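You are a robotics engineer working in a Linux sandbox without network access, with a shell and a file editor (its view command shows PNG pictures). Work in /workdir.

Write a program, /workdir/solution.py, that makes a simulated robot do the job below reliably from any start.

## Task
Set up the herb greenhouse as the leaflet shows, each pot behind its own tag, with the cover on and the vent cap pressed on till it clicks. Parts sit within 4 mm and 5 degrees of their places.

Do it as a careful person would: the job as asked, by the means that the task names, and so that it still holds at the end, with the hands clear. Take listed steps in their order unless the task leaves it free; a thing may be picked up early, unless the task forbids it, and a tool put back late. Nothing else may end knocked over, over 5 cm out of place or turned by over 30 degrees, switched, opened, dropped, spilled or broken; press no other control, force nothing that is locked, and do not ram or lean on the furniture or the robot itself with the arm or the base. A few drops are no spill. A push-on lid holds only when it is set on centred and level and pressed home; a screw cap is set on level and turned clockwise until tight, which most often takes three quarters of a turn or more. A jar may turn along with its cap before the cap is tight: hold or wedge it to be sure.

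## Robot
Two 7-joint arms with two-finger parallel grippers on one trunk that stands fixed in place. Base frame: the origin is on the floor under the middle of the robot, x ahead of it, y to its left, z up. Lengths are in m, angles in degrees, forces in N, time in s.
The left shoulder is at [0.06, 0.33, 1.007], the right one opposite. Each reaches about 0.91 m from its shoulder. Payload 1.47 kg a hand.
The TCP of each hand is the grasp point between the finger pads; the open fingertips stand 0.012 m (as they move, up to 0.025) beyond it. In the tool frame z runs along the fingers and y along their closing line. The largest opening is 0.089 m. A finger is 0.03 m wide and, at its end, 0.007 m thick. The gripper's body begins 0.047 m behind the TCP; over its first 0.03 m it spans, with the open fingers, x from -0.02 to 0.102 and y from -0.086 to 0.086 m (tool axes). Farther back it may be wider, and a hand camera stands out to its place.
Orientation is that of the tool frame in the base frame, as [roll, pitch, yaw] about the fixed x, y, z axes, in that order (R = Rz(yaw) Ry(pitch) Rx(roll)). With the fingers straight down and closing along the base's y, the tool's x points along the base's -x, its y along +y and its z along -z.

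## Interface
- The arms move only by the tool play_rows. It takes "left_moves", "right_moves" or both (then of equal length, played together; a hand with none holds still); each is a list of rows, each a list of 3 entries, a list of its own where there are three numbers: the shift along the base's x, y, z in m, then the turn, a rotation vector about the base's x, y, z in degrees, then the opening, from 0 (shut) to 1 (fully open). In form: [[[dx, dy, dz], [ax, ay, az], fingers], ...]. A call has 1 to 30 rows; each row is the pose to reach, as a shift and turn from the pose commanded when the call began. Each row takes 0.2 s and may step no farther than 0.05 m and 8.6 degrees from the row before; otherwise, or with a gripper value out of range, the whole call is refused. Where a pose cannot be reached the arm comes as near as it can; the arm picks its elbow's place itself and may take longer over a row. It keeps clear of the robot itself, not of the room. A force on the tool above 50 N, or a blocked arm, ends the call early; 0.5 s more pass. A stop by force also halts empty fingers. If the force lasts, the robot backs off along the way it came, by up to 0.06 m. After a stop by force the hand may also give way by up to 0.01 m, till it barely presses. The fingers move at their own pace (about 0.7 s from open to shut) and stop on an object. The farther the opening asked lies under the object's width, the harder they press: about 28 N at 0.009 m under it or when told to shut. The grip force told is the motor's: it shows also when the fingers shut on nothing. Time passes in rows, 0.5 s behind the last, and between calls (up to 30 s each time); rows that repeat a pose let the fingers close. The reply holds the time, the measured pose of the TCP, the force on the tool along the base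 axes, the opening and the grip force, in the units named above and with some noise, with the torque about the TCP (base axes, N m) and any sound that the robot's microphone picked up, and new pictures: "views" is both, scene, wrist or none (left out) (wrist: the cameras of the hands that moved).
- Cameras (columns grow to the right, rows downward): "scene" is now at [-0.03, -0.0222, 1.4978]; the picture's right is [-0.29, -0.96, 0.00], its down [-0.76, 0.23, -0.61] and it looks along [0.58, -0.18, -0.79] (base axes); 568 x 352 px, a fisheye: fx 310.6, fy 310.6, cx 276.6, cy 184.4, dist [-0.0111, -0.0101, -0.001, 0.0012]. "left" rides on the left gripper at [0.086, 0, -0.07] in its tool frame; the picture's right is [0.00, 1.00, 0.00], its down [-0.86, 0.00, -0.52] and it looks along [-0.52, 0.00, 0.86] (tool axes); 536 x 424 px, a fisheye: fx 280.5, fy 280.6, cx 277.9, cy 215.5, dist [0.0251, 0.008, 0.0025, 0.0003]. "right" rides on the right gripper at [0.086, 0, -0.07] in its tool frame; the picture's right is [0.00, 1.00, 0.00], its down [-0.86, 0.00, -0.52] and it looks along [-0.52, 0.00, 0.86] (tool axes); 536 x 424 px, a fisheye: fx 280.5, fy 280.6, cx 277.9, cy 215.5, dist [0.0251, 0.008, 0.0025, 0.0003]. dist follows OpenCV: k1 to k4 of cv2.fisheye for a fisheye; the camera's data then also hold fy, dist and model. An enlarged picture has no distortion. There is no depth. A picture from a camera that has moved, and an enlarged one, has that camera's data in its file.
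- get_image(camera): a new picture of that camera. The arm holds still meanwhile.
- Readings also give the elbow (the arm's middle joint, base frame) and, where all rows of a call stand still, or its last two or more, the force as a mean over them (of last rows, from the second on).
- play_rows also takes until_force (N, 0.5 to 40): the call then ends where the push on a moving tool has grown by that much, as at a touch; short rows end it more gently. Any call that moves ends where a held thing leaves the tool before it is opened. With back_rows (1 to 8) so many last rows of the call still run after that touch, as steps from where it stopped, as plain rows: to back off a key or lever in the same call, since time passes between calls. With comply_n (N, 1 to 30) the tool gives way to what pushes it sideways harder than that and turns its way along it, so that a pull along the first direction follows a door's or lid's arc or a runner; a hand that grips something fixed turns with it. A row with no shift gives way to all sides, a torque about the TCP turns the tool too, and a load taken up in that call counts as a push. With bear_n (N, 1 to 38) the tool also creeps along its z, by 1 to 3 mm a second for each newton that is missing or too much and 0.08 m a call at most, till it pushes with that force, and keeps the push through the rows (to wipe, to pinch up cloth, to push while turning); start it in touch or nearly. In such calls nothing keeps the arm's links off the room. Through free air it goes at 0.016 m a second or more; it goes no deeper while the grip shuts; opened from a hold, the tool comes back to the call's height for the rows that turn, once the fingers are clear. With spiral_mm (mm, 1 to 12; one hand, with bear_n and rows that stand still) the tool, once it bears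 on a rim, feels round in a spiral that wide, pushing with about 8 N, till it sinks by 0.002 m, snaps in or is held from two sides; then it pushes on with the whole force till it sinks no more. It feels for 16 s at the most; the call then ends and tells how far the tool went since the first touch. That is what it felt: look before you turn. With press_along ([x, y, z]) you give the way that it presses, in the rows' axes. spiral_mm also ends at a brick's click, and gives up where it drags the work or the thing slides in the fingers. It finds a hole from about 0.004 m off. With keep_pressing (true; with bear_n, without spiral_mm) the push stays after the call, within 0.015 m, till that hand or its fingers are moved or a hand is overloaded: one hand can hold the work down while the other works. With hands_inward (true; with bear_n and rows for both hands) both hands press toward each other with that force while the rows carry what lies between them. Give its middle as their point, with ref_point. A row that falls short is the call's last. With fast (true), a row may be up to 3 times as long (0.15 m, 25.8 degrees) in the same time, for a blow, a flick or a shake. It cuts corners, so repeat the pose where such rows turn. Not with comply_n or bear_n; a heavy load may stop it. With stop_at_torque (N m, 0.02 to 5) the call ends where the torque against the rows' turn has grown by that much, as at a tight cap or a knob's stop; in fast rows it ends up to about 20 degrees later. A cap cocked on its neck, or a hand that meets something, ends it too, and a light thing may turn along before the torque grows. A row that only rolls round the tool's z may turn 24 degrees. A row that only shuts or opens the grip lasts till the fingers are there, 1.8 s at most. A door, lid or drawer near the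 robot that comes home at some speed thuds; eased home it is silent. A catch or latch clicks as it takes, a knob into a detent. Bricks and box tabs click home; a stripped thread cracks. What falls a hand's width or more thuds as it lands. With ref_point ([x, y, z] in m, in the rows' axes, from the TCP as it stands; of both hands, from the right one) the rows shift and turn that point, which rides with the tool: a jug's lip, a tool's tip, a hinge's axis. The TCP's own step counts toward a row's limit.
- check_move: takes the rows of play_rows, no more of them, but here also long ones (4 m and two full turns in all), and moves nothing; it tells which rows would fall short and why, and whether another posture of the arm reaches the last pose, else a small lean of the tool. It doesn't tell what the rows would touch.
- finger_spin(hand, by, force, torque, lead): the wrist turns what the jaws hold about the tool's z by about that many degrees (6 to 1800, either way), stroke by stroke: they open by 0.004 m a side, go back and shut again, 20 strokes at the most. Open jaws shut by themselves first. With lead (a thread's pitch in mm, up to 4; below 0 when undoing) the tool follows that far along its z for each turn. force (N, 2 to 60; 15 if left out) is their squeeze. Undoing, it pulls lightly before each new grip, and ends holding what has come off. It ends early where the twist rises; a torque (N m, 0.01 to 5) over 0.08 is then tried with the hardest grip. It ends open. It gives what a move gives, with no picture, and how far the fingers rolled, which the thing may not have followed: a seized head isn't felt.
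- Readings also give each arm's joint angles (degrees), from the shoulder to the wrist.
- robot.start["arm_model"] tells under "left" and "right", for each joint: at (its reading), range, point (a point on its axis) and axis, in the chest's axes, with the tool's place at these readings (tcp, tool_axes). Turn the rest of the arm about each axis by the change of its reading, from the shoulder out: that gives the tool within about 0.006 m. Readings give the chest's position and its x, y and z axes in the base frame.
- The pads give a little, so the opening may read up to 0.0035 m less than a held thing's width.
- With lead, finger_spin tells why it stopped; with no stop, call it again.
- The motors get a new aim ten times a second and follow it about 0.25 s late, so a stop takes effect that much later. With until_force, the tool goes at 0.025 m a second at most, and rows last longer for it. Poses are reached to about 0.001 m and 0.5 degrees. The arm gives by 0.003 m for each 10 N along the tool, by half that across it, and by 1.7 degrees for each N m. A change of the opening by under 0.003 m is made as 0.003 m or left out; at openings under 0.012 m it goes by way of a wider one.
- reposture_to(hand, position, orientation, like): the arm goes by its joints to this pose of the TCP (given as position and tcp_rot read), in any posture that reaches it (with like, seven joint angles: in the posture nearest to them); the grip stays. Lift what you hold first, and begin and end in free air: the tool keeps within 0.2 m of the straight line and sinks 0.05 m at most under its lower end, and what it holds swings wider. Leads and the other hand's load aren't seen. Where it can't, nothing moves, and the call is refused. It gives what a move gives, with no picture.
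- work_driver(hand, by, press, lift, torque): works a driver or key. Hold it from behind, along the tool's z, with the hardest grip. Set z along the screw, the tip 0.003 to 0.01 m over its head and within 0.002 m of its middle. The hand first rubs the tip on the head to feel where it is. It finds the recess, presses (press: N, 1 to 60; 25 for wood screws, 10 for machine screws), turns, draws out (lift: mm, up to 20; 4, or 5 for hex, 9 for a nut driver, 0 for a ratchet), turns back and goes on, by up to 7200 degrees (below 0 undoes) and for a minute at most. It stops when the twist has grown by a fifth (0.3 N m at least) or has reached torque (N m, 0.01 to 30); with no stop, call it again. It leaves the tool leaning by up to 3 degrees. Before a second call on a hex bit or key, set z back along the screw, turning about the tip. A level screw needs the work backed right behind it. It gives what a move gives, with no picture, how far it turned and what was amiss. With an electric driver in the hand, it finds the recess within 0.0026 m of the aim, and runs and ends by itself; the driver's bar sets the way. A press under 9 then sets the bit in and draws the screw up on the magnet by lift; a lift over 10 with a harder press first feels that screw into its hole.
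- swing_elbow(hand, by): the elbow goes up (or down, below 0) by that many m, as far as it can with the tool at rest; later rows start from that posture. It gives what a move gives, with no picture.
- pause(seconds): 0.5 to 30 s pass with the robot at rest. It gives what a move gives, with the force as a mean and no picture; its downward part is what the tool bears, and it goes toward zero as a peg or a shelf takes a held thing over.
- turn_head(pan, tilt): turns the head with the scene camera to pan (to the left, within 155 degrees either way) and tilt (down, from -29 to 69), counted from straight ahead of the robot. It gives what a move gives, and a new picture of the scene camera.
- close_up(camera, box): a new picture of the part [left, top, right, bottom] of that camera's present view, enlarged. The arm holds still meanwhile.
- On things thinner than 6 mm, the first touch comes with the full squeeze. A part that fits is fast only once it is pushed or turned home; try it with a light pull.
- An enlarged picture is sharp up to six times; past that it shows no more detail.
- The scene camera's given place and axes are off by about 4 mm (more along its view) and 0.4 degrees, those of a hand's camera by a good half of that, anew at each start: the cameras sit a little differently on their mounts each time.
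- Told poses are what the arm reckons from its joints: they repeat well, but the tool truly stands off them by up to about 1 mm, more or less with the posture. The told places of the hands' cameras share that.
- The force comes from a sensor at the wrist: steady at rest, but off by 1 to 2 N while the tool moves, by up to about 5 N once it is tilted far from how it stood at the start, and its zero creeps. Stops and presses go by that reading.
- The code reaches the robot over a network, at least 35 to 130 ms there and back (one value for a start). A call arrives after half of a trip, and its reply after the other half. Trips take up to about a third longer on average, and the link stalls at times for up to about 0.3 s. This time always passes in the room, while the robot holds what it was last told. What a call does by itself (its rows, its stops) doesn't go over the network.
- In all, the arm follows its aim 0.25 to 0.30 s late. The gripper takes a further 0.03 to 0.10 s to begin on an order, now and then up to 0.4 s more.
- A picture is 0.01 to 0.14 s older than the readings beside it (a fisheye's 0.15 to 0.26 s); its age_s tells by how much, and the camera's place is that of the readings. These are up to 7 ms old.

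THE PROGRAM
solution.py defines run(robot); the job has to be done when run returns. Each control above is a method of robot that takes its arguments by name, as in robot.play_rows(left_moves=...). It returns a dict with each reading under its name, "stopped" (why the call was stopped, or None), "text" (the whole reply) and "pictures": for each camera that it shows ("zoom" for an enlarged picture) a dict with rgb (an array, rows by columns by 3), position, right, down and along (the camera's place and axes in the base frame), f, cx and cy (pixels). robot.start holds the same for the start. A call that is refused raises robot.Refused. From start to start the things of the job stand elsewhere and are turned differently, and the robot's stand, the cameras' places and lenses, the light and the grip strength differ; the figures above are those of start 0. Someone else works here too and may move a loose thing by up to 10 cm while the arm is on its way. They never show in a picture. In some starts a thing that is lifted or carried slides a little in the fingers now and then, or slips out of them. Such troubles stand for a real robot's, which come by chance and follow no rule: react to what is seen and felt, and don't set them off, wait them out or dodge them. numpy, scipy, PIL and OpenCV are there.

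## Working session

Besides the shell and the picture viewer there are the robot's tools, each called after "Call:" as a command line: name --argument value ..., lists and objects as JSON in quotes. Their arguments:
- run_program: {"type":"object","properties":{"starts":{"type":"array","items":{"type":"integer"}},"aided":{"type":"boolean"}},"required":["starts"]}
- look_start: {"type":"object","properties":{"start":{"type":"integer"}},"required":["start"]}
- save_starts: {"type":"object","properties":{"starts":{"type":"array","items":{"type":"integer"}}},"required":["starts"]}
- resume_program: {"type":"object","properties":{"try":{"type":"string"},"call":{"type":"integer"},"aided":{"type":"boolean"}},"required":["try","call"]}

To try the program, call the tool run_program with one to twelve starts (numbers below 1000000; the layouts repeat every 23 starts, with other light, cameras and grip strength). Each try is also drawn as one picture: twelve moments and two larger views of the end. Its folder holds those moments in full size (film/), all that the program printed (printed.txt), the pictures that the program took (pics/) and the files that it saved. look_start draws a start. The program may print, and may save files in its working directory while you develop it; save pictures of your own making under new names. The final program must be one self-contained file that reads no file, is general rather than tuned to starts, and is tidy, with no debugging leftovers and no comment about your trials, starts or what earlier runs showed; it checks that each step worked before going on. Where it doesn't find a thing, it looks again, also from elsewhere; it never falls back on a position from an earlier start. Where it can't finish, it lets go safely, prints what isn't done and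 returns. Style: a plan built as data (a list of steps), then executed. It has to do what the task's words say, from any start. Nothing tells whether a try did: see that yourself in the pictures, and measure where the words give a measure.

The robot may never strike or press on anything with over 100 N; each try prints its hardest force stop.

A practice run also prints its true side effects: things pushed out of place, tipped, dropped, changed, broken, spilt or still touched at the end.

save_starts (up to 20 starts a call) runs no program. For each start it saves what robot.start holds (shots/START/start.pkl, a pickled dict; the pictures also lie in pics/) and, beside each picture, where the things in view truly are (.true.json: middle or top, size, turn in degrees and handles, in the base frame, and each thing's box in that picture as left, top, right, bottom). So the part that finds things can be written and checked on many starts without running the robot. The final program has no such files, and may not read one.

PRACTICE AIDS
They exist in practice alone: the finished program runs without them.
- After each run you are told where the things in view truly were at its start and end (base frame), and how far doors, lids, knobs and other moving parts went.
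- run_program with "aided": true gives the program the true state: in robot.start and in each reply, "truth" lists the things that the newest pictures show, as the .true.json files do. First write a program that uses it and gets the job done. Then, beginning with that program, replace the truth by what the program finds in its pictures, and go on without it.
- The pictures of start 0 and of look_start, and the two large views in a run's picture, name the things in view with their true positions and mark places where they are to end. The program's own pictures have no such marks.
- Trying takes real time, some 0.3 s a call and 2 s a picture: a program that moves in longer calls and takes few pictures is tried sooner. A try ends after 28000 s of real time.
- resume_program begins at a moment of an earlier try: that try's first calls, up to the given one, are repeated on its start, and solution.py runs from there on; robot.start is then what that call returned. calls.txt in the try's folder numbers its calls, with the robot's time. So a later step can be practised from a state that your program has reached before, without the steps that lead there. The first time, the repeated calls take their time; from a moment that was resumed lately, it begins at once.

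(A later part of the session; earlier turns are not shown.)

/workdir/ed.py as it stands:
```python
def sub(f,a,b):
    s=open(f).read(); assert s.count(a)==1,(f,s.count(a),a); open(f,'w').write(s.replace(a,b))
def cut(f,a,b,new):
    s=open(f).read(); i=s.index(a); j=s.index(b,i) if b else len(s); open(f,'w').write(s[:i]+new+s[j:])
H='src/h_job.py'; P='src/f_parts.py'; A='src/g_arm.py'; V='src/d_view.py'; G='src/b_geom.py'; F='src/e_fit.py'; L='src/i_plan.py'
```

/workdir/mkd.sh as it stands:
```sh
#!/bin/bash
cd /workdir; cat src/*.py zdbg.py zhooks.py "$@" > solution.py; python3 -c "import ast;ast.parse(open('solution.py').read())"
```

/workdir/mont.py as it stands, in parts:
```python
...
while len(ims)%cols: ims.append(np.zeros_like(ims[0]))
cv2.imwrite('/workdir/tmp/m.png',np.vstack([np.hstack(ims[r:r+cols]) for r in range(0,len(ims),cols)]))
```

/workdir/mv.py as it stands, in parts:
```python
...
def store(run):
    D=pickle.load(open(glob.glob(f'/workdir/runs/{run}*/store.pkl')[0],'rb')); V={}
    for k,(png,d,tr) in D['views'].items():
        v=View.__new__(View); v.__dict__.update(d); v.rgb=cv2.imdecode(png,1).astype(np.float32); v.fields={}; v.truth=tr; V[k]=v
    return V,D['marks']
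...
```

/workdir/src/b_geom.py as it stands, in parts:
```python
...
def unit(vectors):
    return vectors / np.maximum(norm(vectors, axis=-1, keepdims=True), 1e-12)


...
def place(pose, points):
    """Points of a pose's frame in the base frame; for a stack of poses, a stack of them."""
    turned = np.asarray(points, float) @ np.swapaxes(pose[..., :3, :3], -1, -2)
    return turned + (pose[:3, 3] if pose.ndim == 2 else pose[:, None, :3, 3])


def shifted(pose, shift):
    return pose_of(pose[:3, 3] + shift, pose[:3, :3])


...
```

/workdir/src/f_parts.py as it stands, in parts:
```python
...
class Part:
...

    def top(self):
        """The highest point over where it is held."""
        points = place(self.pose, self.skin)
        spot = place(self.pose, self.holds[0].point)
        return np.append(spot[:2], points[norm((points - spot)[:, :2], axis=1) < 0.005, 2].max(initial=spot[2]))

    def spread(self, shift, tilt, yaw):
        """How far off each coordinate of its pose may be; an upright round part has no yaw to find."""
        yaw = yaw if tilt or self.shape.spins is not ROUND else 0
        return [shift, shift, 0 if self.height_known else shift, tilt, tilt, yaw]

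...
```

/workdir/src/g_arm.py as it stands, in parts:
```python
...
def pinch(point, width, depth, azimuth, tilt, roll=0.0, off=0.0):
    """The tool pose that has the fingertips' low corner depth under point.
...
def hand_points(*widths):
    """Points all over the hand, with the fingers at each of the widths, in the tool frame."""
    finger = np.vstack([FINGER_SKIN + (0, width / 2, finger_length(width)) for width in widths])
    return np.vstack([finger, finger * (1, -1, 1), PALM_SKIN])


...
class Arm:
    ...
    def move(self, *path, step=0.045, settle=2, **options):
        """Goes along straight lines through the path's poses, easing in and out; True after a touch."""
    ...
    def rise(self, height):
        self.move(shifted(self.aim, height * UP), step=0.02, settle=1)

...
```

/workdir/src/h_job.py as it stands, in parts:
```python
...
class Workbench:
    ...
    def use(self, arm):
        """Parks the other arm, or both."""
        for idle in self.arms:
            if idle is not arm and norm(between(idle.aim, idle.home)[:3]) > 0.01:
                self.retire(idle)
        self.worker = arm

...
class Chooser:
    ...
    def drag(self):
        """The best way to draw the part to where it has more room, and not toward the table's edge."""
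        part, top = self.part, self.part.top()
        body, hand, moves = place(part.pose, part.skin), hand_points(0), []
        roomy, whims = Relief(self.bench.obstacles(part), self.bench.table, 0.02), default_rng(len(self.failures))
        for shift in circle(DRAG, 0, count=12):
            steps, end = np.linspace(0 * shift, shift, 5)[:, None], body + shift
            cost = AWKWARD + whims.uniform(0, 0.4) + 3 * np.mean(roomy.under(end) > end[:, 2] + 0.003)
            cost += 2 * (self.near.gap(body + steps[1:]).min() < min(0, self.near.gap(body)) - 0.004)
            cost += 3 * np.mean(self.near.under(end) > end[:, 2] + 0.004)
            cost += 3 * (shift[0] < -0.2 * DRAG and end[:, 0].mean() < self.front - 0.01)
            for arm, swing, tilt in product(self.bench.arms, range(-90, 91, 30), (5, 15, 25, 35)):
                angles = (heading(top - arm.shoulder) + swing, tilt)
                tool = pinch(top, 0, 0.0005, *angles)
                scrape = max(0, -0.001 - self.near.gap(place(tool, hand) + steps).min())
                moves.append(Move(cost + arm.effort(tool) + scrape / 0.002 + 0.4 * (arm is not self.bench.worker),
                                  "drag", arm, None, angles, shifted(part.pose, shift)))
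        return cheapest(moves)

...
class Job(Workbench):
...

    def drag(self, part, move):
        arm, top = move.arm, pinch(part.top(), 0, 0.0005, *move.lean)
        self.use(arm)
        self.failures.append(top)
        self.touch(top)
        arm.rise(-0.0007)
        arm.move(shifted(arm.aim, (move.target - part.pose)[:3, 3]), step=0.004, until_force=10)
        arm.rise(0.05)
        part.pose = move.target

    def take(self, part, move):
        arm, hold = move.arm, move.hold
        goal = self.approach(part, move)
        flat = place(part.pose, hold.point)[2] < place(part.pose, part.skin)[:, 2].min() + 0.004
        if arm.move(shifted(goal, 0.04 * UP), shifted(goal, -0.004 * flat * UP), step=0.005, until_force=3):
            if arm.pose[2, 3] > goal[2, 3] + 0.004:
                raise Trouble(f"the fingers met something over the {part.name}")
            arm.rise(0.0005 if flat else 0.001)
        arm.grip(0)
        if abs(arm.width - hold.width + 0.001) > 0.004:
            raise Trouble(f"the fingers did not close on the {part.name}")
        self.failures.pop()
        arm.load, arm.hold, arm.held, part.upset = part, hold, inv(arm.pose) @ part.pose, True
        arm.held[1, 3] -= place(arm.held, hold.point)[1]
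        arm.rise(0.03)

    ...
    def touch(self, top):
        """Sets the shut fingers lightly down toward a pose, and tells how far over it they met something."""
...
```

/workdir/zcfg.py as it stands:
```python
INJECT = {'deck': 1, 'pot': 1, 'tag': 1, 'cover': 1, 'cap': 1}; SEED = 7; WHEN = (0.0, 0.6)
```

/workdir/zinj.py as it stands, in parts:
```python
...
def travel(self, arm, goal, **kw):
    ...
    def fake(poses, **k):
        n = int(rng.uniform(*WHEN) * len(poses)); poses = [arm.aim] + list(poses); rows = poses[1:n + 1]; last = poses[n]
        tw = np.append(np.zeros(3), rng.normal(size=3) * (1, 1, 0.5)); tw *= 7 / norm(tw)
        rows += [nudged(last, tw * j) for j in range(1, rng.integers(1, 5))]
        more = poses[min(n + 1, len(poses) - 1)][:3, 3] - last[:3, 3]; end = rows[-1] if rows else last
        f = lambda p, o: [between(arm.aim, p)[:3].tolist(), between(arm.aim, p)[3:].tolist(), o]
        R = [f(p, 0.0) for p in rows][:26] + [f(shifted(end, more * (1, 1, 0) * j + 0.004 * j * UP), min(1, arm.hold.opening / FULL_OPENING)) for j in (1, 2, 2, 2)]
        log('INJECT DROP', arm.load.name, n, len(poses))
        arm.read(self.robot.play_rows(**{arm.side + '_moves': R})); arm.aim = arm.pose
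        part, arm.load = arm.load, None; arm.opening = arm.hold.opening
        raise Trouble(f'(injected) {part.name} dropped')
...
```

```bash
cd /workdir; grep -hE "DRAGGED|probe trouble|TROUBLE" runs/038*/log.txt | cut -c1-170; grep -h -A7 -m1 "DRAG basil tag" runs/038_start49/log.txt | cut -c1-150;  grep -h -A7 -m1 "DRAG basil pot" runs/038_start49/log.txt | cut -c1-150; du -sh runs; df -h /workdir | tail -1
```

```text
[ 68 135.3] DRAGGED basil tag asked [ 0. 40.  0.] went [ 0.5 39.1 -0.6] lean [-84.6   5. ] tilt 92
[ 86 175.1] DRAGGED basil tag asked [  0. -40.   0.] went [  0.6 -38.9   0.3] lean [-81.   5.] tilt 92
[104 215.2] DRAGGED basil tag asked [ 0. 40.  0.] went [ 0.8 38.5 -0.1] lean [-84.6   5. ] tilt 92
[113 242.1]  TROUBLE in set_down the left arm fell short of its aim (out of reach)
[113 242.1] probe trouble the left arm fell short of its aim (out of reach)
[114 245.9]   TROUBLE in set_down the left arm fell short of its aim (out of reach)
[152 334.1] DRAGGED basil pot asked [-20.   34.6   0. ] went [-0.4  1.2  0.6] lean [-91.4   5. ] tilt 78
[170 368.4] DRAGGED basil pot asked [-20.   34.6   0. ] went [ 3.9 18.4  0.3] lean [-91.4   5. ] tilt 80
[188 402.8] DRAGGED basil pot asked [-20.   34.6   0. ] went [ 2.5 10.4 -0.4] lean [-89.7   5. ] tilt 81
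[ 67 134.8] DRAGGED basil tag asked [ 0. 40.  0.] went [ 0.7 38.7 -0.2] lean [-85.2   5. ] tilt 91
[ 85 174.5] DRAGGED basil tag asked [  0. -40.   0.] went [  0.9 -39.5   0.3] lean [-81.6   5. ] tilt 91
[103 213.7] DRAGGED basil tag asked [ 0. 40.  0.] went [ 0.7 37.4  0.3] lean [-85.2   5. ] tilt 91
[133 275.9] DRAGGED cap asked [-20.   34.6   0. ] went [-19.7  34.8   0.4] lean [-99.6  15. ] tilt 5
[151 307.2] DRAGGED cap asked [ 0. 40.  0.] went [-0.4 38.5  0. ] lean [-98.3   5. ] tilt 5
[169 339.0] DRAGGED cap asked [ 0. 40.  0.] went [-0.  39.8 -0.3] lean [-95.7   5. ] tilt 0
[176 354.7] probe trouble the basil pot slipped out of the fingers
[ 56 107.2] DRAG basil tag drag 2.81 l (-84.60394540508504, 5) -> [621.3 148.3 743.6] y64.8 t92.1 shift [ 0. 40.  0.]
[ 57 112.1]   . l play 2 [626.7 163.9 866.3] w 0.0 g 19.1 F [ 0.3 -0.1  0.4] [ -7  22  24 113 -13  32   1]  
[ 58 115.5]   . l play 14 [587.3  78.8 781.2] w 0.0 g 18.7 F [ 0.4 -0.1  0.3] [ -6  40  35 102 -26  44 -44]  
[ 59 117.6]   . l play 11 [587.7  78.4 768.6] w 0.0 g 22.4 F [ 0.3 -0.2  0.9] [ -6  41  34 102 -26  42 -44] stopped in row 8 (left hand): the force on
[ 59 117.6]  touch -0.3
[ 60 119.0]  . l play 4 [587.8  78.4 768.6] w 0.0 g 22.2 F [ 0.  -0.2  2.4] [ -6  41  34 102 -26  42 -44]  
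[ 61 122.6]  . l play 15 [587.2 119.  768.5] w 0.0 g 22.1 F [ 0.4 -0.6  2.8] [-11  39  34 106 -26  41 -48]  
[ 62 124.4]  . l play 6 [587.3 119.1 818.3] w 0.0 g 18.7 F [ 0.2 -0.1  0.3] [-13  34  38 106 -22  46 -50]  
[140 308.8] DRAG basil pot drag 3.04 l (-91.42592212001064, 5) -> [612.6  34.5 759.3] y79.7 t79.8 shift [-20.   34.6   0. ]
[141 312.4]   . l play 2 [556.7 -49.2 881.9] w 0.0 g 22.8 F [ 0.7 -0.2  0.3] [ 14  27  27 103 -22  39  22]  
[142 315.8]   . l play 14 [586.   -1.2 832. ] w 0.0 g 22.7 F [0.4 0.  0. ] [  1  43  40  89 -26  56 -45]  
[143 317.9]   . l play 11 [586.6  -2.1 819.3] w 0.0 g 21.8 F [0.2 0.  0.7] [  1  44  39  90 -27  54 -44] stopped in row 8 (left hand): the force on th
[143 317.9]  touch -1.1
[144 319.3]  . l play 4 [586.6  -2.1 819.2] w 0.0 g 22.5 F [0.1 0.  2. ] [  1  44  39  90 -27  54 -44]  
[145 322.9]  . l play 15 [565.5  32.4 818.5] w 0.0 g 23.0 F [0.6 0.  0.1] [ -5  38  40 100 -26  50 -46]  
[146 324.8]  . l play 6 [565.9  32.1 869.1] w 0.0 g 22.9 F [ 0.4 -0.1  0. ] [ -6  34  43  98 -22  56 -48]  
3.2G	runs
/dev/vda        252G  4.6G   77G   6% /
```

```bash
cd /workdir; sed -n '/^\[10[6-9]/,/^\[119/p' runs/038_start49/log.txt | grep -v search | cut -c1-170; grep -n "stopped\|short" runs/038_start49/calls.txt | sed -n 1,3p | cut -c1-200; sed -n 113,114p runs/038_start49/calls.txt | cut -c1-600
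```

```text
[106 220.3] way up [581.  344.2 750. ] y0.0 t0.0 | err [1.  0.2 0. ] yaw 0.0 true tilt 0
[106 220.3] TAKE cap aside 11.71 l [-45.  45.   0.   0.] -> [ 601.  -106.1  740. ] y45.0 t0.0
[107 224.6]  . l play 13 [576.4 348.9 829. ] w 0.0597 g 0.0 F [ 1.2 -0.1  0.1] [ -78   36   70  136   40    9 -103]  
[108 224.6] take cap sup 0.70 seen 1.00 moved [-1.1  0.6  0.4  0.   0.   0. ] | err [-0.1  0.8  0.4] yaw 0.0 true tilt 0
[108 224.6]    check sup 1.00 seen 1.00
[109 228.1] . l play 14 [575.3 349.4 779.2] w 0.0597 g 0.1 F [ 0.8 -0.3  0.2] [ -73   46   64  136   38    2 -107]  
[110 229.5] . l play 2 [575.1 349.6 779.7] w 0.0368 g 27.4 F [ 0.9 -0.4  0.1] [ -74   46   65  136   38    2 -108]  
[111 231.1] . l play 5 [574.8 349.4 809.1] w 0.0368 g 27.3 F [ 0.7 -0.2  0. ] [ -76   41   68  136   38    6 -104]  
[111 231.1] SET DOWN [ 601.  -106.1  740. ] y45.0 t0.0
[112 236.7]  . l play 25 [586.7  89.6 799.2] w 0.0368 g 28.0 F [ 1.  -0.3  0.6] [-20  58  65 126  49 -54 -71]  
[113 242.1]  . l play 24 [ 590.4 -111.8  809. ] w 0.0368 g 27.7 F [-13.    2.1  22.4] [ 32  75  55  59  72 -68 -80]  
[113 242.1]  TROUBLE in set_down the left arm fell short of its aim (out of reach)
[113 242.1] probe trouble the left arm fell short of its aim (out of reach)
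[113 242.1] === RECOVER
[113 242.1]  SET DOWN [581.  -76.1 740. ] y60.0 t0.0
[114 245.9]   . l play 15 [578.2 -71.7 779.8] w 0.0368 g 27.8 F [0.8 0.1 0.7] [ 40  83  52  40  79 -76 -80]  
[114 245.9]   TROUBLE in set_down the left arm fell short of its aim (out of reach)
[115 247.0]  . l play 7 [578.3 -71.6 779.3] w 0.0368 g 27.7 F [1.1 0.2 0.8] [ 40  84  52  40  79 -76 -80] stopped in row 3 (left hand): the force on the tool changed by a
[115 247.0]  let go cap over seat [-100.1  318.1  -89.7]
[116 248.2]   . l play 2 [578.3 -71.7 779.3] w 0.06 g 0.1 F [0.8 0.  0.8] [ 40  84  52  40  79 -76 -80]  
[117 250.1]   . l play 6 [578.1 -72.1 829.1] w 0.06 g 0.0 F [0.6 0.  0.7] [ 39  79  53  40  81 -79 -83]  
[118 252.2]  . l play 7 [576.4 -70.5 909.1] w 0.06 g 0.1 F [ 0.7 -0.2  0.7] [ 45  76  52  24  87 -83 -97]  
[119 257.2] . l play 21 [ 451.7  525.8 1050.3] w 0.06 g 0.1 F [0.3 0.2 0.8] [ -81   46   97   88  131  -87 -168]  
113 242.1 s play_rows
114 245.9 s play_rows
```

```bash
cd /workdir; cat > e.py <<'EOF'
from ed import *
cut(P,'    def top(','    def spread(','''    def top(self, way):
        """Where a finger bears on it to draw it along: on top, a little behind where it is held."""
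        points = place(self.pose, self.skin)
        spot = place(self.pose, self.holds[0].point) - 0.16 * self.holds[0].width * unit(way)
        return np.append(spot[:2], points[norm((points - spot)[:, :2], axis=1) < 0.005, 2].max(initial=spot[2]))

''')
sub(H,'''        part, top = self.part, self.part.top()
        body, hand, moves = place(part.pose, part.skin), hand_points(0), []
''','''        part, moves = self.part, []
        body, hand = place(part.pose, part.skin), hand_points(0)
''')
sub(H,'steps, end = np.linspace(0 * shift, shift, 5)[:, None], body + shift','top, steps, end = part.top(shift), np.linspace(0 * shift, shift, 5)[:, None], body + shift')
cut(H,'    def drag(self, part, move):','    def take(','''    def drag(self, part, move):
        arm, shift = move.arm, (move.target - part.pose)[:3, 3]
        self.use(arm)
        self.failures.append(pinch(part.top(shift), 0, 0.0005, *move.lean))
        self.touch(self.failures[-1])
        arm.rise(-0.001)
        arm.move(shifted(arm.aim, shift), step=0.004, until_force=10)
        arm.rise(0.05)
        part.pose = move.target

''')
EOF
python3 e.py; sed -i 's/rng.integers(1, 5))/rng.integers(1, 3))/' zinj.py; echo "INJECT = {'tag': 1, 'cover': 1, 'cap': 1, 'pot': 1}; SEED = 8; WHEN = (0.0, 0.5)" > zcfg.py; ./mkd.sh zcfg.py zinj.py
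```

```text
(no output)
```

Call:
run_program --starts '[56,57,69,70,71,72]' --aided true

```text
start 56: the program ran to its end; ended at 919 s after 472 calls; force stops 0; side effects: none; picture: runs/039_start56/film.png
truly, at the start (base frame, m): herb trough middle [0.718, -0.049, 0.771], turned -105.0 degrees; pot deck middle [0.699, -0.315, 0.777], turned -5.0 degrees; basil pot middle [0.675, 0.19, 0.789], turned -90.0 degrees; basil tag middle [0.765, 0.29, 0.775], turned -90.0 degrees; chives pot middle [0.779, 0.205, 0.789], turned 24.0 degrees; chives tag middle [0.635, 0.29, 0.775], turned -90.0 degrees; sage pot middle [0.585, 0.19, 0.789], turned 10.0 degrees; sage tag middle [0.7, 0.29, 0.775], turned -90.0 degrees; clear cover middle [0.689, -0.445, 0.798], turned -5.0 degrees; vent cap middle [0.581, 0.278, 0.757], turned -159.0 degrees; right herb greenhouse board middle [0.694, -0.38, 0.751], turned -95.0 degrees; left herb greenhouse board middle [0.69, 0.235, 0.758], turned -90.0 degrees
truly, at the end (base frame, m): herb trough middle [0.718, -0.049, 0.771], turned -105.0 degrees; pot deck middle [0.718, -0.05, 0.805], turned -105.0 degrees; basil pot middle [0.753, 0.023, 0.793], turned -89.0 degrees; basil tag middle [0.704, 0.034, 0.807], turned -105.0 degrees; chives pot middle [0.732, -0.053, 0.793], turned 120.0 degrees; chives tag middle [0.684, -0.04, 0.807], turned 74.0 degrees; sage pot middle [0.712, -0.129, 0.793], turned 26.0 degrees; sage tag middle [0.663, -0.116, 0.807], turned -105.0 degrees; clear cover middle [0.718, -0.049, 0.842], turned 75.0 degrees; vent cap middle [0.718, -0.049, 0.889], turned -168.0 degrees; right herb greenhouse board middle [0.694, -0.38, 0.751], turned -95.0 degrees
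hang the sage pot in its hole: (injected) sage pot dropped
hang the chives pot in its hole: (injected) chives pot dropped
hang the basil pot in its hole: (injected) basil pot dropped
stick the sage tag in its slot: (injected) sage tag dropped
stick the chives tag in its slot: (injected) chives tag dropped
stick the chives tag in its slot: the left arm fell short of its aim (out of reach)
stick the basil tag in its slot: (injected) basil tag dropped
put the cover on: (injected) cover dropped
set the cap on the vent: (injected) cap dropped
set the cap on the vent: the cap slipped out of the fingers
The greenhouse is set up.
calls 472 time 919.1

start 57: the program ran to its end; ended at 2302 s after 1071 calls; force stops 0; side effects: none; picture: runs/039_start57/film.png
truly, at the start (base frame, m): herb trough middle [0.719, 0.108, 0.771], turned -98.0 degrees; pot deck middle [0.676, -0.139, 0.777], turned 1.0 degrees; basil pot middle [0.673, 0.341, 0.789], turned -89.0 degrees; basil tag middle [0.762, 0.443, 0.775], turned -89.0 degrees; chives pot middle [0.763, 0.343, 0.789], turned -39.0 degrees; chives tag middle [0.632, 0.441, 0.775], turned -89.0 degrees; sage pot middle [0.583, 0.331, 0.789], turned 7.0 degrees; sage tag middle [0.697, 0.442, 0.775], turned -89.0 degrees; clear cover middle [0.678, -0.27, 0.798], turned 1.0 degrees; vent cap middle [0.571, 0.44, 0.757], turned -89.0 degrees; right herb greenhouse board middle [0.677, -0.204, 0.751], turned -89.0 degrees
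truly, at the end (base frame, m): herb trough middle [0.719, 0.108, 0.771], turned -98.0 degrees; pot deck middle [0.719, 0.109, 0.805], turned -98.0 degrees; basil pot middle [0.744, 0.184, 0.793], turned -97.0 degrees; basil tag middle [0.694, 0.192, 0.807], turned 82.0 degrees; chives pot middle [0.734, 0.107, 0.793], turned -173.0 degrees; chives tag middle [0.684, 0.114, 0.807], turned -98.0 degrees; sage pot middle [0.722, 0.03, 0.793], turned -3.0 degrees; sage tag middle [0.691, 0.469, 0.768], turned 4.0 degrees; clear cover middle [0.678, -0.27, 0.798], turned 1.0 degrees; vent cap middle [0.567, 0.441, 0.757], turned -88.0 degrees; left herb greenhouse board middle [0.684, 0.391, 0.758], turned -88.0 degrees
hang the sage pot in its hole: (injected) sage pot dropped
hang the chives pot in its hole: (injected) chives pot dropped
hang the basil pot in its hole: (injected) basil pot dropped
stick the sage tag in its slot: (injected) sage tag dropped
stick the sage tag in its slot: the sage tag can't be laid so that it can be put in
stick the sage tag in its slot: the fingers met nothing
stick the sage tag in its slot: the sage tag can't be laid so that it can be put in
stick the chives tag in its slot: (injected) chives tag dropped
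stick the basil tag in its slot: (injected) basil tag dropped
stick the basil tag in its slot: the basil tag slipped out of the fingers
look over the pots and tags: the sage tag can't be laid so that it can be put in
look over the pots and tags: the sage tag can't be laid so that it can be put in
look over the pots and tags: the sage tag can't be laid so that it can be put in
look over the pots and tags: the sage tag can't be laid so that it can be put in
look over the pots and tags: the fingers met nothing
look over the pots and tags: the sage tag can't be laid so that it can be put in
look over the pots and tags: the fingers met something over the sage tag
look over the pots and tags: the fingers met nothing
look over the pots and tags: the sage tag can't be laid so that it can be put in
Not done: look over the pots and tags; put the cover on; set the cap on the vent; press the cap till it clicks
calls 1071 time 2301.9

start 69: the program ran to its end; ended at 1085 s after 522 calls; force stops 0; side effects: none; picture: runs/039_start69/film.png
truly, at the start (base frame, m): herb trough middle [0.725, 0.005, 0.771], turned -96.0 degrees; pot deck middle [0.669, -0.237, 0.777], turned 2.0 degrees; basil pot middle [0.675, 0.24, 0.789], turned -90.0 degrees; basil tag middle [0.766, 0.34, 0.775], turned -90.0 degrees; chives pot middle [0.765, 0.24, 0.789], turned -40.0 degrees; chives tag middle [0.636, 0.34, 0.775], turned -90.0 degrees; sage pot middle [0.565, 0.239, 0.789], turned -156.0 degrees; sage tag middle [0.701, 0.34, 0.775], turned -90.0 degrees; clear cover middle [0.675, -0.368, 0.798], turned 2.0 degrees; vent cap middle [0.575, 0.34, 0.757], turned -90.0 degrees; right herb greenhouse board middle [0.672, -0.302, 0.751], turned -88.0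 degrees
truly, at the end (base frame, m): herb trough middle [0.725, 0.005, 0.771], turned -96.0 degrees; pot deck middle [0.726, 0.005, 0.805], turned -96.0 degrees; basil pot middle [0.748, 0.081, 0.793], turned -126.0 degrees; basil tag middle [0.699, 0.087, 0.807], turned -96.0 degrees; chives pot middle [0.741, 0.003, 0.793], turned 126.0 degrees; chives tag middle [0.69, 0.009, 0.807], turned 84.0 degrees; sage pot middle [0.731, -0.073, 0.793], turned -166.0 degrees; sage tag middle [0.682, -0.068, 0.807], turned 84.0 degrees; clear cover middle [0.726, 0.007, 0.842], turned 84.0 degrees; vent cap middle [0.726, 0.007, 0.889], turned -80.0 degrees; right herb greenhouse board middle [0.672, -0.302, 0.751], turned -88.0 degrees
hang the sage pot in its hole: (injected) sage pot dropped
hang the chives pot in its hole: (injected) chives pot dropped
hang the basil pot in its hole: (injected) basil pot dropped
stick the sage tag in its slot: (injected) sage tag dropped
stick the chives tag in its slot: (injected) chives tag dropped
stick the basil tag in its slot: (injected) basil tag dropped
stick the basil tag in its slot: the basil tag can't be laid so that it can be put in
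put the cover on: (injected) cover dropped
set the cap on the vent: (injected) cap dropped
The greenhouse is set up.
calls 522 time 1085.0

start 70: the program ran to its end; ended at 1494 s after 733 calls; force stops 0; side effects: none; picture: runs/039_start70/film.png
truly, at the start (base frame, m): herb trough middle [0.714, 0.098, 0.771], turned -86.0 degrees; pot deck middle [0.705, -0.159, 0.777], turned 0.0 degrees; basil pot middle [0.665, 0.344, 0.789], turned -92.0 degrees; basil tag middle [0.76, 0.44, 0.775], turned -92.0 degrees; chives pot middle [0.755, 0.34, 0.789], turned -42.0 degrees; chives tag middle [0.63, 0.445, 0.775], turned -92.0 degrees; sage pot middle [0.576, 0.347, 0.789], turned 8.0 degrees; sage tag middle [0.695, 0.443, 0.775], turned -92.0 degrees; clear cover middle [0.706, -0.29, 0.798], turned 0.0 degrees; vent cap middle [0.569, 0.447, 0.757], turned -92.0 degrees; left herb greenhouse board middle [0.682, 0.388, 0.758], turned -92.0 degrees
truly, at the end (base frame, m): herb trough middle [0.714, 0.098, 0.771], turned -86.0 degrees; pot deck middle [0.714, 0.099, 0.805], turned -86.0 degrees; basil pot middle [0.723, 0.177, 0.793], turned 23.0 degrees; basil tag middle [0.673, 0.174, 0.807], turned 94.0 degrees; chives pot middle [0.728, 0.1, 0.793], turned -141.0 degrees; chives tag middle [0.645, 0.45, 0.751], turned 33.0 degrees; sage pot middle [0.734, 0.021, 0.793], turned 4.0 degrees; sage tag middle [0.684, 0.019, 0.807], turned 94.0 degrees; clear cover middle [0.706, -0.29, 0.798], turned 0.0 degrees; vent cap middle [0.619, 0.49, 0.757], turned -102.0 degrees; left herb greenhouse board middle [0.721, 0.412, 0.758], turned -103.0 degrees
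hang the sage pot in its hole: (injected) sage pot dropped
hang the sage pot in its hole: the fingers met nothing
hang the chives pot in its hole: (injected) chives pot dropped
hang the basil pot in its hole: (injected) basil pot dropped
stick the sage tag in its slot: (injected) sage tag dropped
stick the chives tag in its slot: the fingers met something over the chives tag
stick the chives tag in its slot: the chives tag is no longer where it was
stick the chives tag in its slot: the fingers did not close on the chives tag
stick the chives tag in its slot: the chives tag is no longer where it was
stick the basil tag in its slot: (injected) basil tag dropped
stick the basil tag in its slot: the basil tag can't be laid so that it can be put in
stick the basil tag in its slot: the basil tag can't be laid so that it can be put in
look over the pots and tags: (injected) chives tag dropped
look over the pots and tags: the chives tag is no longer where it was
look over the pots and tags: the fingers met something over the chives tag
look over the pots and tags: the fingers met something over the chives tag
look over the pots and tags: the fingers met something over the chives tag
look over the pots and tags: the fingers met something over the chives tag
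look over the pots and tags: the fingers met something over the chives tag
look over the pots and tags: the fingers met something over the chives tag
look over the pots and tags: the fingers met something over the chives tag
Not done: look over the pots and tags; put the cover on; set the cap on the vent; press the cap till it clicks
calls 733 time 1494.2

start 71: the program ran to its end; ended at 1353 s after 636 calls; force stops 0; side effects: none; picture: runs/039_start71/film.png
truly, at the start (base frame, m): herb trough middle [0.693, 0.056, 0.771], turned -100.0 degrees; pot deck middle [0.706, -0.203, 0.777], turned -2.0 degrees; basil pot middle [0.675, 0.29, 0.789], turned -90.0 degrees; basil tag middle [0.765, 0.39, 0.775], turned -90.0 degrees; chives pot middle [0.76, 0.275, 0.789], turned -4.0 degrees; chives tag middle [0.635, 0.39, 0.775], turned -90.0 degrees; sage pot middle [0.585, 0.29, 0.789], turned 10.0 degrees; sage tag middle [0.7, 0.39, 0.775], turned -90.0 degrees; clear cover middle [0.702, -0.334, 0.798], turned -2.0 degrees; vent cap middle [0.575, 0.39, 0.757], turned -90.0 degrees
truly, at the end (base frame, m): herb trough middle [0.693, 0.055, 0.771], turned -100.0 degrees; pot deck middle [0.693, 0.055, 0.805], turned -100.0 degrees; basil pot middle [0.72, 0.13, 0.793], turned -83.0 degrees; basil tag middle [0.671, 0.137, 0.807], turned -100.0 degrees; chives pot middle [0.708, 0.053, 0.793], turned 31.0 degrees; chives tag middle [0.658, 0.061, 0.807], turned -100.0 degrees; sage pot middle [0.694, -0.024, 0.793], turned -40.0 degrees; sage tag middle [0.645, -0.016, 0.807], turned -100.0 degrees; clear cover middle [0.694, 0.055, 0.842], turned 80.0 degrees; vent cap middle [0.694, 0.055, 0.889], turned -91.0 degrees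; left herb greenhouse board middle [0.679, 0.321, 0.758], turned -91.0 degrees
hang the sage pot in its hole: (injected) sage pot dropped
hang the chives pot in its hole: (injected) chives pot dropped
hang the basil pot in its hole: (injected) basil pot dropped
stick the sage tag in its slot: (injected) sage tag dropped
stick the chives tag in its slot: (injected) chives tag dropped
stick the basil tag in its slot: (injected) basil tag dropped
stick the basil tag in its slot: the basil tag can't be laid so that it can be put in
stick the basil tag in its slot: the basil tag can't be laid so that it can be put in
put the cover on: (injected) cover dropped
set the cap on the vent: (injected) cap dropped
set the cap on the vent: the fingers met something over the cap
The greenhouse is set up.
calls 636 time 1353.2

start 72: the program ran to its end; ended at 887 s after 446 calls; force stops 0; side effects: none; picture: runs/039_start72/film.png
truly, at the start (base frame, m): herb trough middle [0.696, -0.007, 0.771], turned -101.0 degrees; pot deck middle [0.676, -0.257, 0.777], turned 4.0 degrees; basil pot middle [0.677, 0.241, 0.789], turned -92.0 degrees; basil tag middle [0.771, 0.338, 0.775], turned -92.0 degrees; chives pot middle [0.767, 0.238, 0.789], turned -42.0 degrees; chives tag middle [0.641, 0.342, 0.775], turned -92.0 degrees; sage pot middle [0.587, 0.244, 0.789], turned 8.0 degrees; sage tag middle [0.706, 0.34, 0.775], turned -92.0 degrees; clear cover middle [0.684, -0.388, 0.798], turned 4.0 degrees; vent cap middle [0.58, 0.344, 0.757], turned -92.0 degrees
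truly, at the end (base frame, m): herb trough middle [0.696, -0.007, 0.771], turned -101.0 degrees; pot deck middle [0.696, -0.006, 0.805], turned -101.0 degrees; basil pot middle [0.724, 0.069, 0.793], turned 180.0 degrees; basil tag middle [0.675, 0.077, 0.807], turned -101.0 degrees; chives pot middle [0.709, -0.008, 0.793], turned -36.0 degrees; chives tag middle [0.661, 0.001, 0.807], turned 79.0 degrees; sage pot middle [0.695, -0.085, 0.793], turned 11.0 degrees; sage tag middle [0.646, -0.076, 0.807], turned 79.0 degrees; clear cover middle [0.696, -0.005, 0.842], turned 79.0 degrees; vent cap middle [0.696, -0.005, 0.889], turned -72.0 degrees; right herb greenhouse board middle [0.68, -0.322, 0.751], turned -86.0 degrees
hang the sage pot in its hole: (injected) sage pot dropped
hang the chives pot in its hole: (injected) chives pot dropped
hang the basil pot in its hole: (injected) basil pot dropped
stick the sage tag in its slot: (injected) sage tag dropped
stick the sage tag in its slot: the sage tag slipped out of the fingers
stick the chives tag in its slot: (injected) chives tag dropped
stick the basil tag in its slot: (injected) basil tag dropped
put the cover on: (injected) cover dropped
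set the cap on the vent: (injected) cap dropped
The greenhouse is set up.
calls 446 time 887.2
```

```bash
cd /workdir; f(){ grep -E "INJECT|closer|TAKE|DRAG|TROUBLE| touch " | sed -E 's/ +/ /g; s/yaw [-0-9.]+ true/true/; s/-> \[[^]]*\] y[-0-9.]+ t[0-9.]+ shift/sh/; s/(\.[0-9])[0-9]{4,}/\1/g' | cut -c1-140; }; sed -n '/INJECT DROP sage tag/,$p' runs/039_start57/log.txt | f | head -24; echo; sed -n '/INJECT DROP sage tag/,$p' runs/039_start70/log.txt | f | head -40
```

```text
[177 360.3] INJECT DROP sage tag 0 21
[178 362.0] TROUBLE in put (injected) sage tag dropped
[187 378.0] closer sage tag 0.72 rest 9 [696.1 434.1 768.5] y-178.6 t91.5 | err [-0.5 -1. -0.1] true tilt 90
[187 378.0] DRAG sage tag drag 2.86 l (-47.6, 5) sh [ 0. 40. 0.]
[190 388.7] touch 0.9
[199 404.6] closer sage tag 0.69 rest 17 [696.9 433.5 768.7] y-177.9 t91.3 | err [-0. -0.5 0.2] true tilt 90
[199 404.6] DRAG sage tag drag 2.93 l (-47.6, 5) sh [20. 34.6 0. ]
[202 415.8] touch 0.7
[211 433.8] closer sage tag 0.67 rest 17 [696.7 433.9 769.7] y-178.6 t92.0 | err [ 0.1 -1.1 0.8] true tilt 90
[211 433.8] DRAG sage tag drag 2.89 l (-47.7, 5) sh [ 0. 40. 0.]
[214 445.0] touch 0.0
[223 460.8] closer sage tag 0.71 rest 17 [696.5 434.3 769.3] y-178.6 t91.7 | err [-0.1 -0.7 0.6] true tilt 90
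[223 460.8] DRAG sage tag drag 2.89 l (-47.3, 5) sh [34.6 20. 0. ]
[226 471.6] touch 0.1
[235 489.0] closer sage tag 0.78 rest 17 [695.7 434.9 768.4] y-179.4 t91.4 | err [-0.6 -1.2 -0.2] true tilt 90
[235 489.0] DRAG sage tag drag 2.88 l (-47.6, 5) sh [ 0. 40. 0.]
[238 499.9] touch 1.1
[241 506.7] TROUBLE in put the sage tag can't be laid so that it can be put in
[250 523.2] closer sage tag 0.58 rest 21 [693.1 431.8 759.6] y4.9 t50.1 | err [-0.6 -4.2 7.6] true tilt 90
[250 523.2] DRAG sage tag drag 2.94 l (-48.7, 5) sh [-20. 34.6 0. ]
[253 535.0] TROUBLE in touch the fingers met nothing
[253 535.0] touch None
[253 535.0] TROUBLE in drag the fingers met nothing
[253 535.0] TROUBLE in put the fingers met nothing

[216 463.2] INJECT DROP sage tag 3 23
[217 465.4] TROUBLE in put (injected) sage tag dropped
[226 481.2] closer sage tag 0.89 rest 4 [690.1 454.8 781.1] y-8.4 t126.9 | err [-0.7 -0.2 0.1] true tilt 126
[226 481.2] TAKE sage tag aside 2.70 l [-8.5 0. 0. 0. ] -> [593.2 322.3 751.5] y-95.7 t90.0
[241 516.4] closer sage tag 0.95 rest 2 [594.2 323.3 752.7] y-22.1 t91.4 | err [-0.3 -1. 1.1] true tilt 90
[241 516.4] TAKE sage tag seat 1.31 l [-240. -35. -1.1 0. ] -> [683.8 17.9 782.2] y-175.8 t0.0
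[267 567.3] closer chives tag 0.63 rest 0 [639.6 514.5 736. ] y-11.1 t0.0 | err [ 1.6 6.5 -7. ] true tilt 90
[267 567.3] TAKE chives tag seat 0.08 l [-11.1 20. 0. 0. ] -> [677.9 95.2 782.2] y4.2 t0.0
[270 573.0] TROUBLE in put the fingers met something over the chives tag
[273 577.0] TAKE chives tag seat 0.83 l [-6.5 0. 0. 0. ] -> [677.9 95.2 782.2] y4.2 t0.0
[275 579.6] TROUBLE in approach the chives tag is no longer where it was
[275 579.6] TROUBLE in put the chives tag is no longer where it was
[278 583.6] TAKE chives tag seat 1.38 l [-5.7 25. 0. 0. ] -> [677.9 95.2 782.2] y4.2 t0.0
[282 590.8] TROUBLE in put the fingers did not close on the chives tag
[286 596.0] TAKE chives tag seat 1.51 l [-192.1 0. 0. 0. ] -> [677.9 95.2 782.2] y-175.8 t0.0
[288 601.9] TROUBLE in approach the chives tag is no longer where it was
[288 601.9] TROUBLE in put the chives tag is no longer where it was
[291 609.6] TAKE basil tag seat 0.03 l [-9. 20. 0. 0.] -> [672.2 173. 782.2] y4.2 t0.0
[296 618.5] INJECT DROP basil tag 2 18
[297 620.3] TROUBLE in put (injected) basil tag dropped
[306 635.9] closer basil tag 0.85 rest 9 [760.8 454. 766.5] y-7.9 t89.4 | err [-0.6 0.3 -1.3] true tilt 90
[306 635.9] DRAG basil tag drag 2.82 l (-52.6, 25) sh [ 20. -34.6 0. ]
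[309 646.1] touch 1.7
[318 662.6] closer basil tag 0.84 rest 17 [760. 453.3 768.1] y-6.7 t90.6 | err [-0.9 -0.5 -0.2] true tilt 90
[318 662.6] DRAG basil tag drag 2.91 l (-52.8, 25) sh [ 34.6 -20. 0. ]
[321 673.1] touch -1.3
[330 690.3] closer basil tag 0.81 rest 9 [771. 446.7 768.5] y-2.2 t90.6 | err [-0.9 -0.3 0.3] true tilt 90
[330 690.3] DRAG basil tag drag 2.84 l (-23.4, 25) sh [-20. -34.6 0. ]
[333 699.9] touch 0.4
[342 716.4] closer basil tag 0.81 rest 9 [771. 446.2 767.9] y-2.3 t90.4 | err [-0.1 -0.8 -0.3] true tilt 90
[342 716.4] DRAG basil tag drag 2.81 l (-23.5, 25) sh [-20. -34.6 0. ]
[345 726.0] touch 1.2
[354 742.3] closer basil tag 0.93 rest 9 [770.2 440.7 778.6] y-14.8 t103.3 | err [-0.4 -0.2 -0.2] true tilt 104
[354 742.3] DRAG basil tag drag 2.88 l (-54.3, 25) sh [34.6 20. 0. ]
[357 752.9] touch 0.7
[360 759.4] TROUBLE in put the basil tag can't be laid so that it can be put in
[369 775.3] closer basil tag 0.79 rest 9 [771.4 446.1 769. ] y-4.6 t90.6 | err [-0.6 0.2 0.8] true tilt 90
[369 775.3] DRAG basil tag drag 2.85 l (-53.8, 25) sh [40. 0. 0.]
[372 785.7] touch 1.6
[381 802.5] closer basil tag 0.78 rest 17 [802.3 446.9 767.4] y-2.4 t90.3 | err [-0.8 -0.1 -0.8] true tilt 90
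```

```bash
cd /workdir; cat mv.py | head -40; python3 - <<'EOF'
from mv import *
ims=[]
for run,keys in (('039_start57',(185,187,235)),('039_start70',(224,226,265,267,304,306,354))):
    V,M=store(run)
    for k in keys:
        if k in V:
            im=cv2.resize(V[k].rgb.astype(np.uint8),(320,320))[...,::-1].copy(); cv2.putText(im,f'{run[-2:]}:{k}',(5,20),0,0.6,(0,0,0),2); ims.append(im)
while len(ims)%4: ims.append(ims[0]*0)
cv2.imwrite('tmp/m.png',np.vstack([np.hstack(ims[i:i+4]) for i in range(0,len(ims),4)]))
EOF
```

```text
"""mv.py RUN cols size [filters]: overlays of logged fits"""
from dev import *
def store(run):
    D=pickle.load(open(glob.glob(f'/workdir/runs/{run}*/store.pkl')[0],'rb')); V={}
    for k,(png,d,tr) in D['views'].items():
        v=View.__new__(View); v.__dict__.update(d); v.rgb=cv2.imdecode(png,1).astype(np.float32); v.fields={}; v.truth=tr; V[k]=v
    return V,D['marks']
if __name__=='__main__':
    V,M=store(sys.argv[1]); ims=[];lab=[]
    for label,k,pose,outl,bl in M:
        name=f'#{k}: {label}'
        if len(sys.argv)>4 and not any(all(b in name for b in a.split('+')) for a in sys.argv[4:]): continue
        v=copy(V[k]); v.blockers=bl
        ims.append(draw(v,[(pose,[Outline(*o) for o in outl])],2 if v.rgb.shape[1]<600 else 1,crop=120)); lab.append(name)
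    sheet(ims,int(sys.argv[2]),int(sys.argv[3]),labels=lab)
```

View /workdir/tmp/m.png

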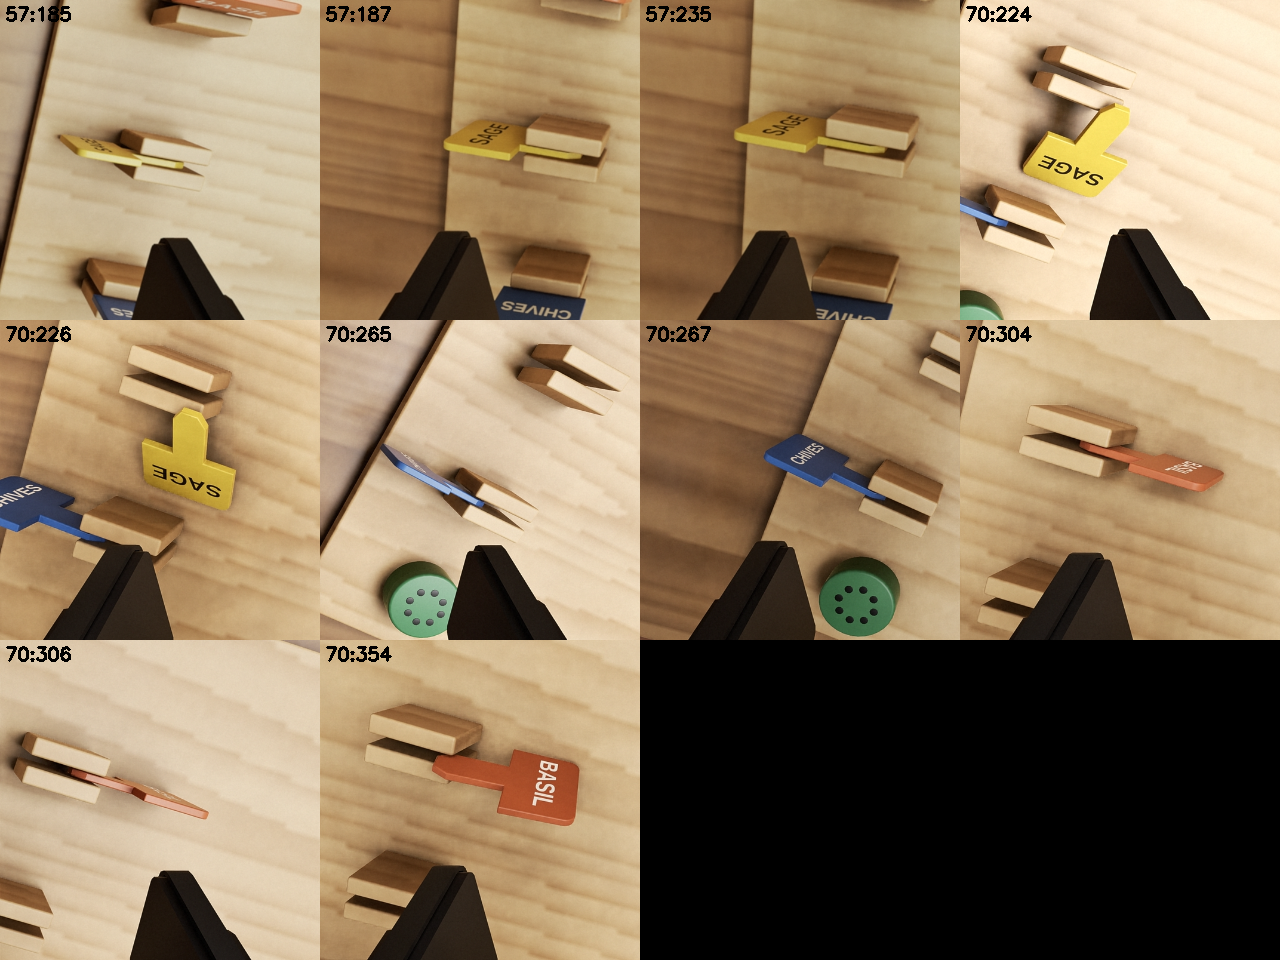

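```bash
cd /workdir; f(){ grep -E "INJECT|closer|TAKE|DRAG|TROUBLE" | sed -E 's/ +/ /g; s/yaw [-0-9.]+ true/true/; s/-> \[[^]]*\] y[-0-9.]+ t[0-9.]+ shift/sh/; s/(\.[0-9])[0-9]{4,}/\1/g; s/\| err \[[^]]*\]//' | cut -c1-110; }; for s in 69 71; do echo == $s; sed -n '/INJECT DROP basil tag/,/LOOK OVER/p' runs/039_start$s/log.txt | f | head -34; done; echo == 56;  grep -B9 -m1 "fell short" runs/039_start56/log.txt | grep -v search | cut -c1-130; echo == 70;  sed -n '/INJECT DROP sage pot/,/PUT chives pot/p' runs/039_start70/log.txt | f
```

```text
== 69
[306 648.5] INJECT DROP basil tag 14 31
[307 653.0] TROUBLE in put (injected) basil tag dropped
[316 667.9] closer basil tag 0.99 rest 4 [724.8 195.3 751.3] y-65.1 t89.3  true tilt 90
[316 667.9] DRAG basil tag drag 2.84 l (-41.4, 25) sh [ 0. 40. 0.]
[328 697.0] closer basil tag 1.00 rest 2 [724.7 195.4 752. ] y-57.9 t89.3  true tilt 90
[328 697.0] DRAG basil tag drag 2.83 l (-71.1, 25) sh [40. 0. 0.]
[340 728.2] closer basil tag 1.00 rest 2 [724.3 195.5 751.9] y-65.3 t89.2  true tilt 90
[340 728.2] DRAG basil tag drag 2.83 l (-41.4, 15) sh [ 0. 40. 0.]
[352 757.8] closer basil tag 1.00 rest 2 [723.7 196.8 751.3] y-68.7 t89.5  true tilt 90
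[352 757.8] DRAG basil tag drag 2.82 l (-41.4, 25) sh [-20. 34.6 0. ]
[364 787.6] closer basil tag 0.99 rest 2 [723.8 196.5 751.5] y-70.5 t89.5  true tilt 90
[364 787.6] TAKE basil tag aside 2.85 l [-5.6 10. -1.2 0. ] -> [564.3 -40.2 741.5] y-90.0 t90.0
[375 818.2] TROUBLE in put the basil tag can't be laid so that it can be put in
[384 833.7] closer basil tag 0.86 rest 2 [564.5 -41.4 742.5] y164.9 t90.2  true tilt 90
[384 833.7] TAKE basil tag seat 1.44 r [-90.5 -35. -0.9 0. ] -> [699.2 86.4 782.2] y-6.2 t0.0
== 71
[328 708.9] INJECT DROP basil tag 3 17
[329 711.2] TROUBLE in put (injected) basil tag dropped
[338 727.1] closer basil tag 0.54 rest 6 [714.3 387.5 785.7] y-0.4 t167.2  true tilt 90
[344 741.0] closer basil tag 0.94 rest 4 [779.3 531.7 741. ] y-138.4 t89.9  true tilt 90
[344 741.0] DRAG basil tag drag 2.81 l (-16.9, 25) sh [ 0. -40. 0.]
[356 768.8] closer basil tag 0.91 rest 8 [780.8 497.8 741. ] y-95.8 t88.9  true tilt 90
[356 768.8] DRAG basil tag drag 2.82 l (-19.8, 25) sh [-34.6 -20. 0. ]
[368 796.7] closer basil tag 0.99 rest 2 [777.1 497.1 741.4] y153.4 t90.3  true tilt 90
[368 796.7] DRAG basil tag drag 2.83 l (-19.9, 25) sh [40. 0. 0.]
[380 824.7] closer basil tag 0.68 rest 7 [815.7 497.7 740.8] y-160.6 t90.0  true tilt 90
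[380 824.7] DRAG basil tag drag 2.84 l (39.1, 35) sh [ 0. 40. 0.]
[392 852.4] closer basil tag 0.97 rest 2 [816.8 537. 742.1] y87.9 t91.1  true tilt 90
[392 852.4] DRAG basil tag drag 2.83 l (41.9, 35) sh [-20. 34.6 0. ]
[398 870.0] TROUBLE in put the basil tag can't be laid so that it can be put in
[407 887.7] closer basil tag 0.98 rest 2 [797.5 571.4 742. ] y94.4 t91.1  true tilt 90
[407 887.7] DRAG basil tag drag 2.83 l (-14.4, 35) sh [ 20. -34.6 0. ]
[419 915.5] closer basil tag 0.81 rest 8 [817.3 539. 741.1] y82.6 t90.6  true tilt 90
[419 915.5] DRAG basil tag drag 2.84 l (-17.5, 35) sh [-40. 0. 0.]
[431 943.8] closer basil tag 0.55 rest 9 [804.8 439.2 751.5] y-90.3 t73.7  true tilt 90
[437 957.6] closer basil tag 0.99 rest 8 [778.3 538.8 741.6] y109.4 t91.0  true tilt 90
[437 957.6] DRAG basil tag drag 2.84 l (-16.5, 25) sh [-20. -34.6 0. ]
[449 985.6] closer basil tag 0.84 rest 2 [760.9 506. 740.7] y-148.3 t89.8  true tilt 90
[449 985.6] DRAG basil tag drag 2.82 l (-18.7, 25) sh [-20. -34.6 0. ]
[461 1014.4] closer basil tag 0.98 rest 2 [751.8 489.4 741.8] y131.5 t90.7  true tilt 90
[461 1014.4] DRAG basil tag drag 2.85 l (-50.5, 25) sh [-34.6 20. 0. ]
[467 1033.5] TROUBLE in put the basil tag can't be laid so that it can be put in
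[476 1050.6] closer basil tag 0.99 rest 2 [717.7 508. 741.5] y143.9 t90.9  true tilt 90
[476 1050.6] TAKE basil tag aside 2.04 l [-257.9 5. 0.8 0. ] -> [600.1 108.7 741.5] y138.4 t90.0
[492 1093.3] closer basil tag 1.00 rest 2 [600.3 109.1 741.8] y-54.9 t90.6  true tilt 90
[492 1093.3] TAKE basil tag seat 1.45 r [-209.4 -35. 0.3 0. ] -> [671.2 139.1 782.2] y-9.7 t0.0
== 56
[233 467.5]   . l play 8 [612.1 214.8 865. ] w 0.0888 g 0.1 F [ 0.   0.3 -0.1] [ 12  16   0 119  -4  30  11]  
[235 470.0]   . l play 9 [623.6 354.2 864.6] w 0.0888 g 0.0 F [ 0.1  0.1 -0.3] [ -2  16  -1 119   4  30 -10]  
[236 470.0]  closer chives tag 0.55 rest 0 [626.9 282.7 723.2] y0.1 t0.0 | err [ -9.1  -7.3 -26.8] yaw 0.1 true tilt 2
[236 470.0]  DRAG chives tag drag 4.66 l (-4.180564193596155, 5) -> [626.9 242.7 723.2] y0.1 t0.0 shift [  0. -40.   0.]
[237 475.8]    . l play 2 [623.3 354.6 864.7] w 0.0 g 21.5 F [ 0.   0.2 -0.2] [ -2  16  -1 119   5  30 -11]  
[238 478.0]    . l play 8 [638.9 292.3 824.4] w 0.0 g 21.7 F [-10.7   7.5  22.1] [  5  28  -2 106   0  42   0]  
[238 478.0]    TROUBLE in touch the left arm fell short of its aim (out of reach)
== 70
[ 61 122.2] INJECT DROP sage pot 6 17
[ 62 124.7] TROUBLE in put (injected) sage pot dropped
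[ 71 137.7] closer sage pot 0.65 rest 3 [613.1 270.8 760.9] y-61.4 t79.6  true tilt 77
[ 71 137.7] DRAG sage pot drag 2.95 l (-71.6, 5) sh [ 0. 40. 0.]
[ 74 151.8] TROUBLE in touch the fingers met nothing
[ 74 151.8] TROUBLE in drag the fingers met nothing
[ 74 151.8] TROUBLE in put the fingers met nothing
[ 83 164.8] closer sage pot 0.63 rest 3 [610.4 277.7 758.3] y-102.6 t78.2  true tilt 78
[ 83 164.8] DRAG sage pot drag 2.92 l (-70.7, 5) sh [-20. 34.6 0. ]
[ 95 200.4] closer sage pot 0.73 rest 4 [592.5 315.4 764.6] y-161.6 t84.1  true tilt 83
[ 95 200.4] TAKE sage pot seat 1.70 l [-82.6 -20. 21.5 0.3] -> [733.9 21.3 753.7] y4.2 t0.0
```

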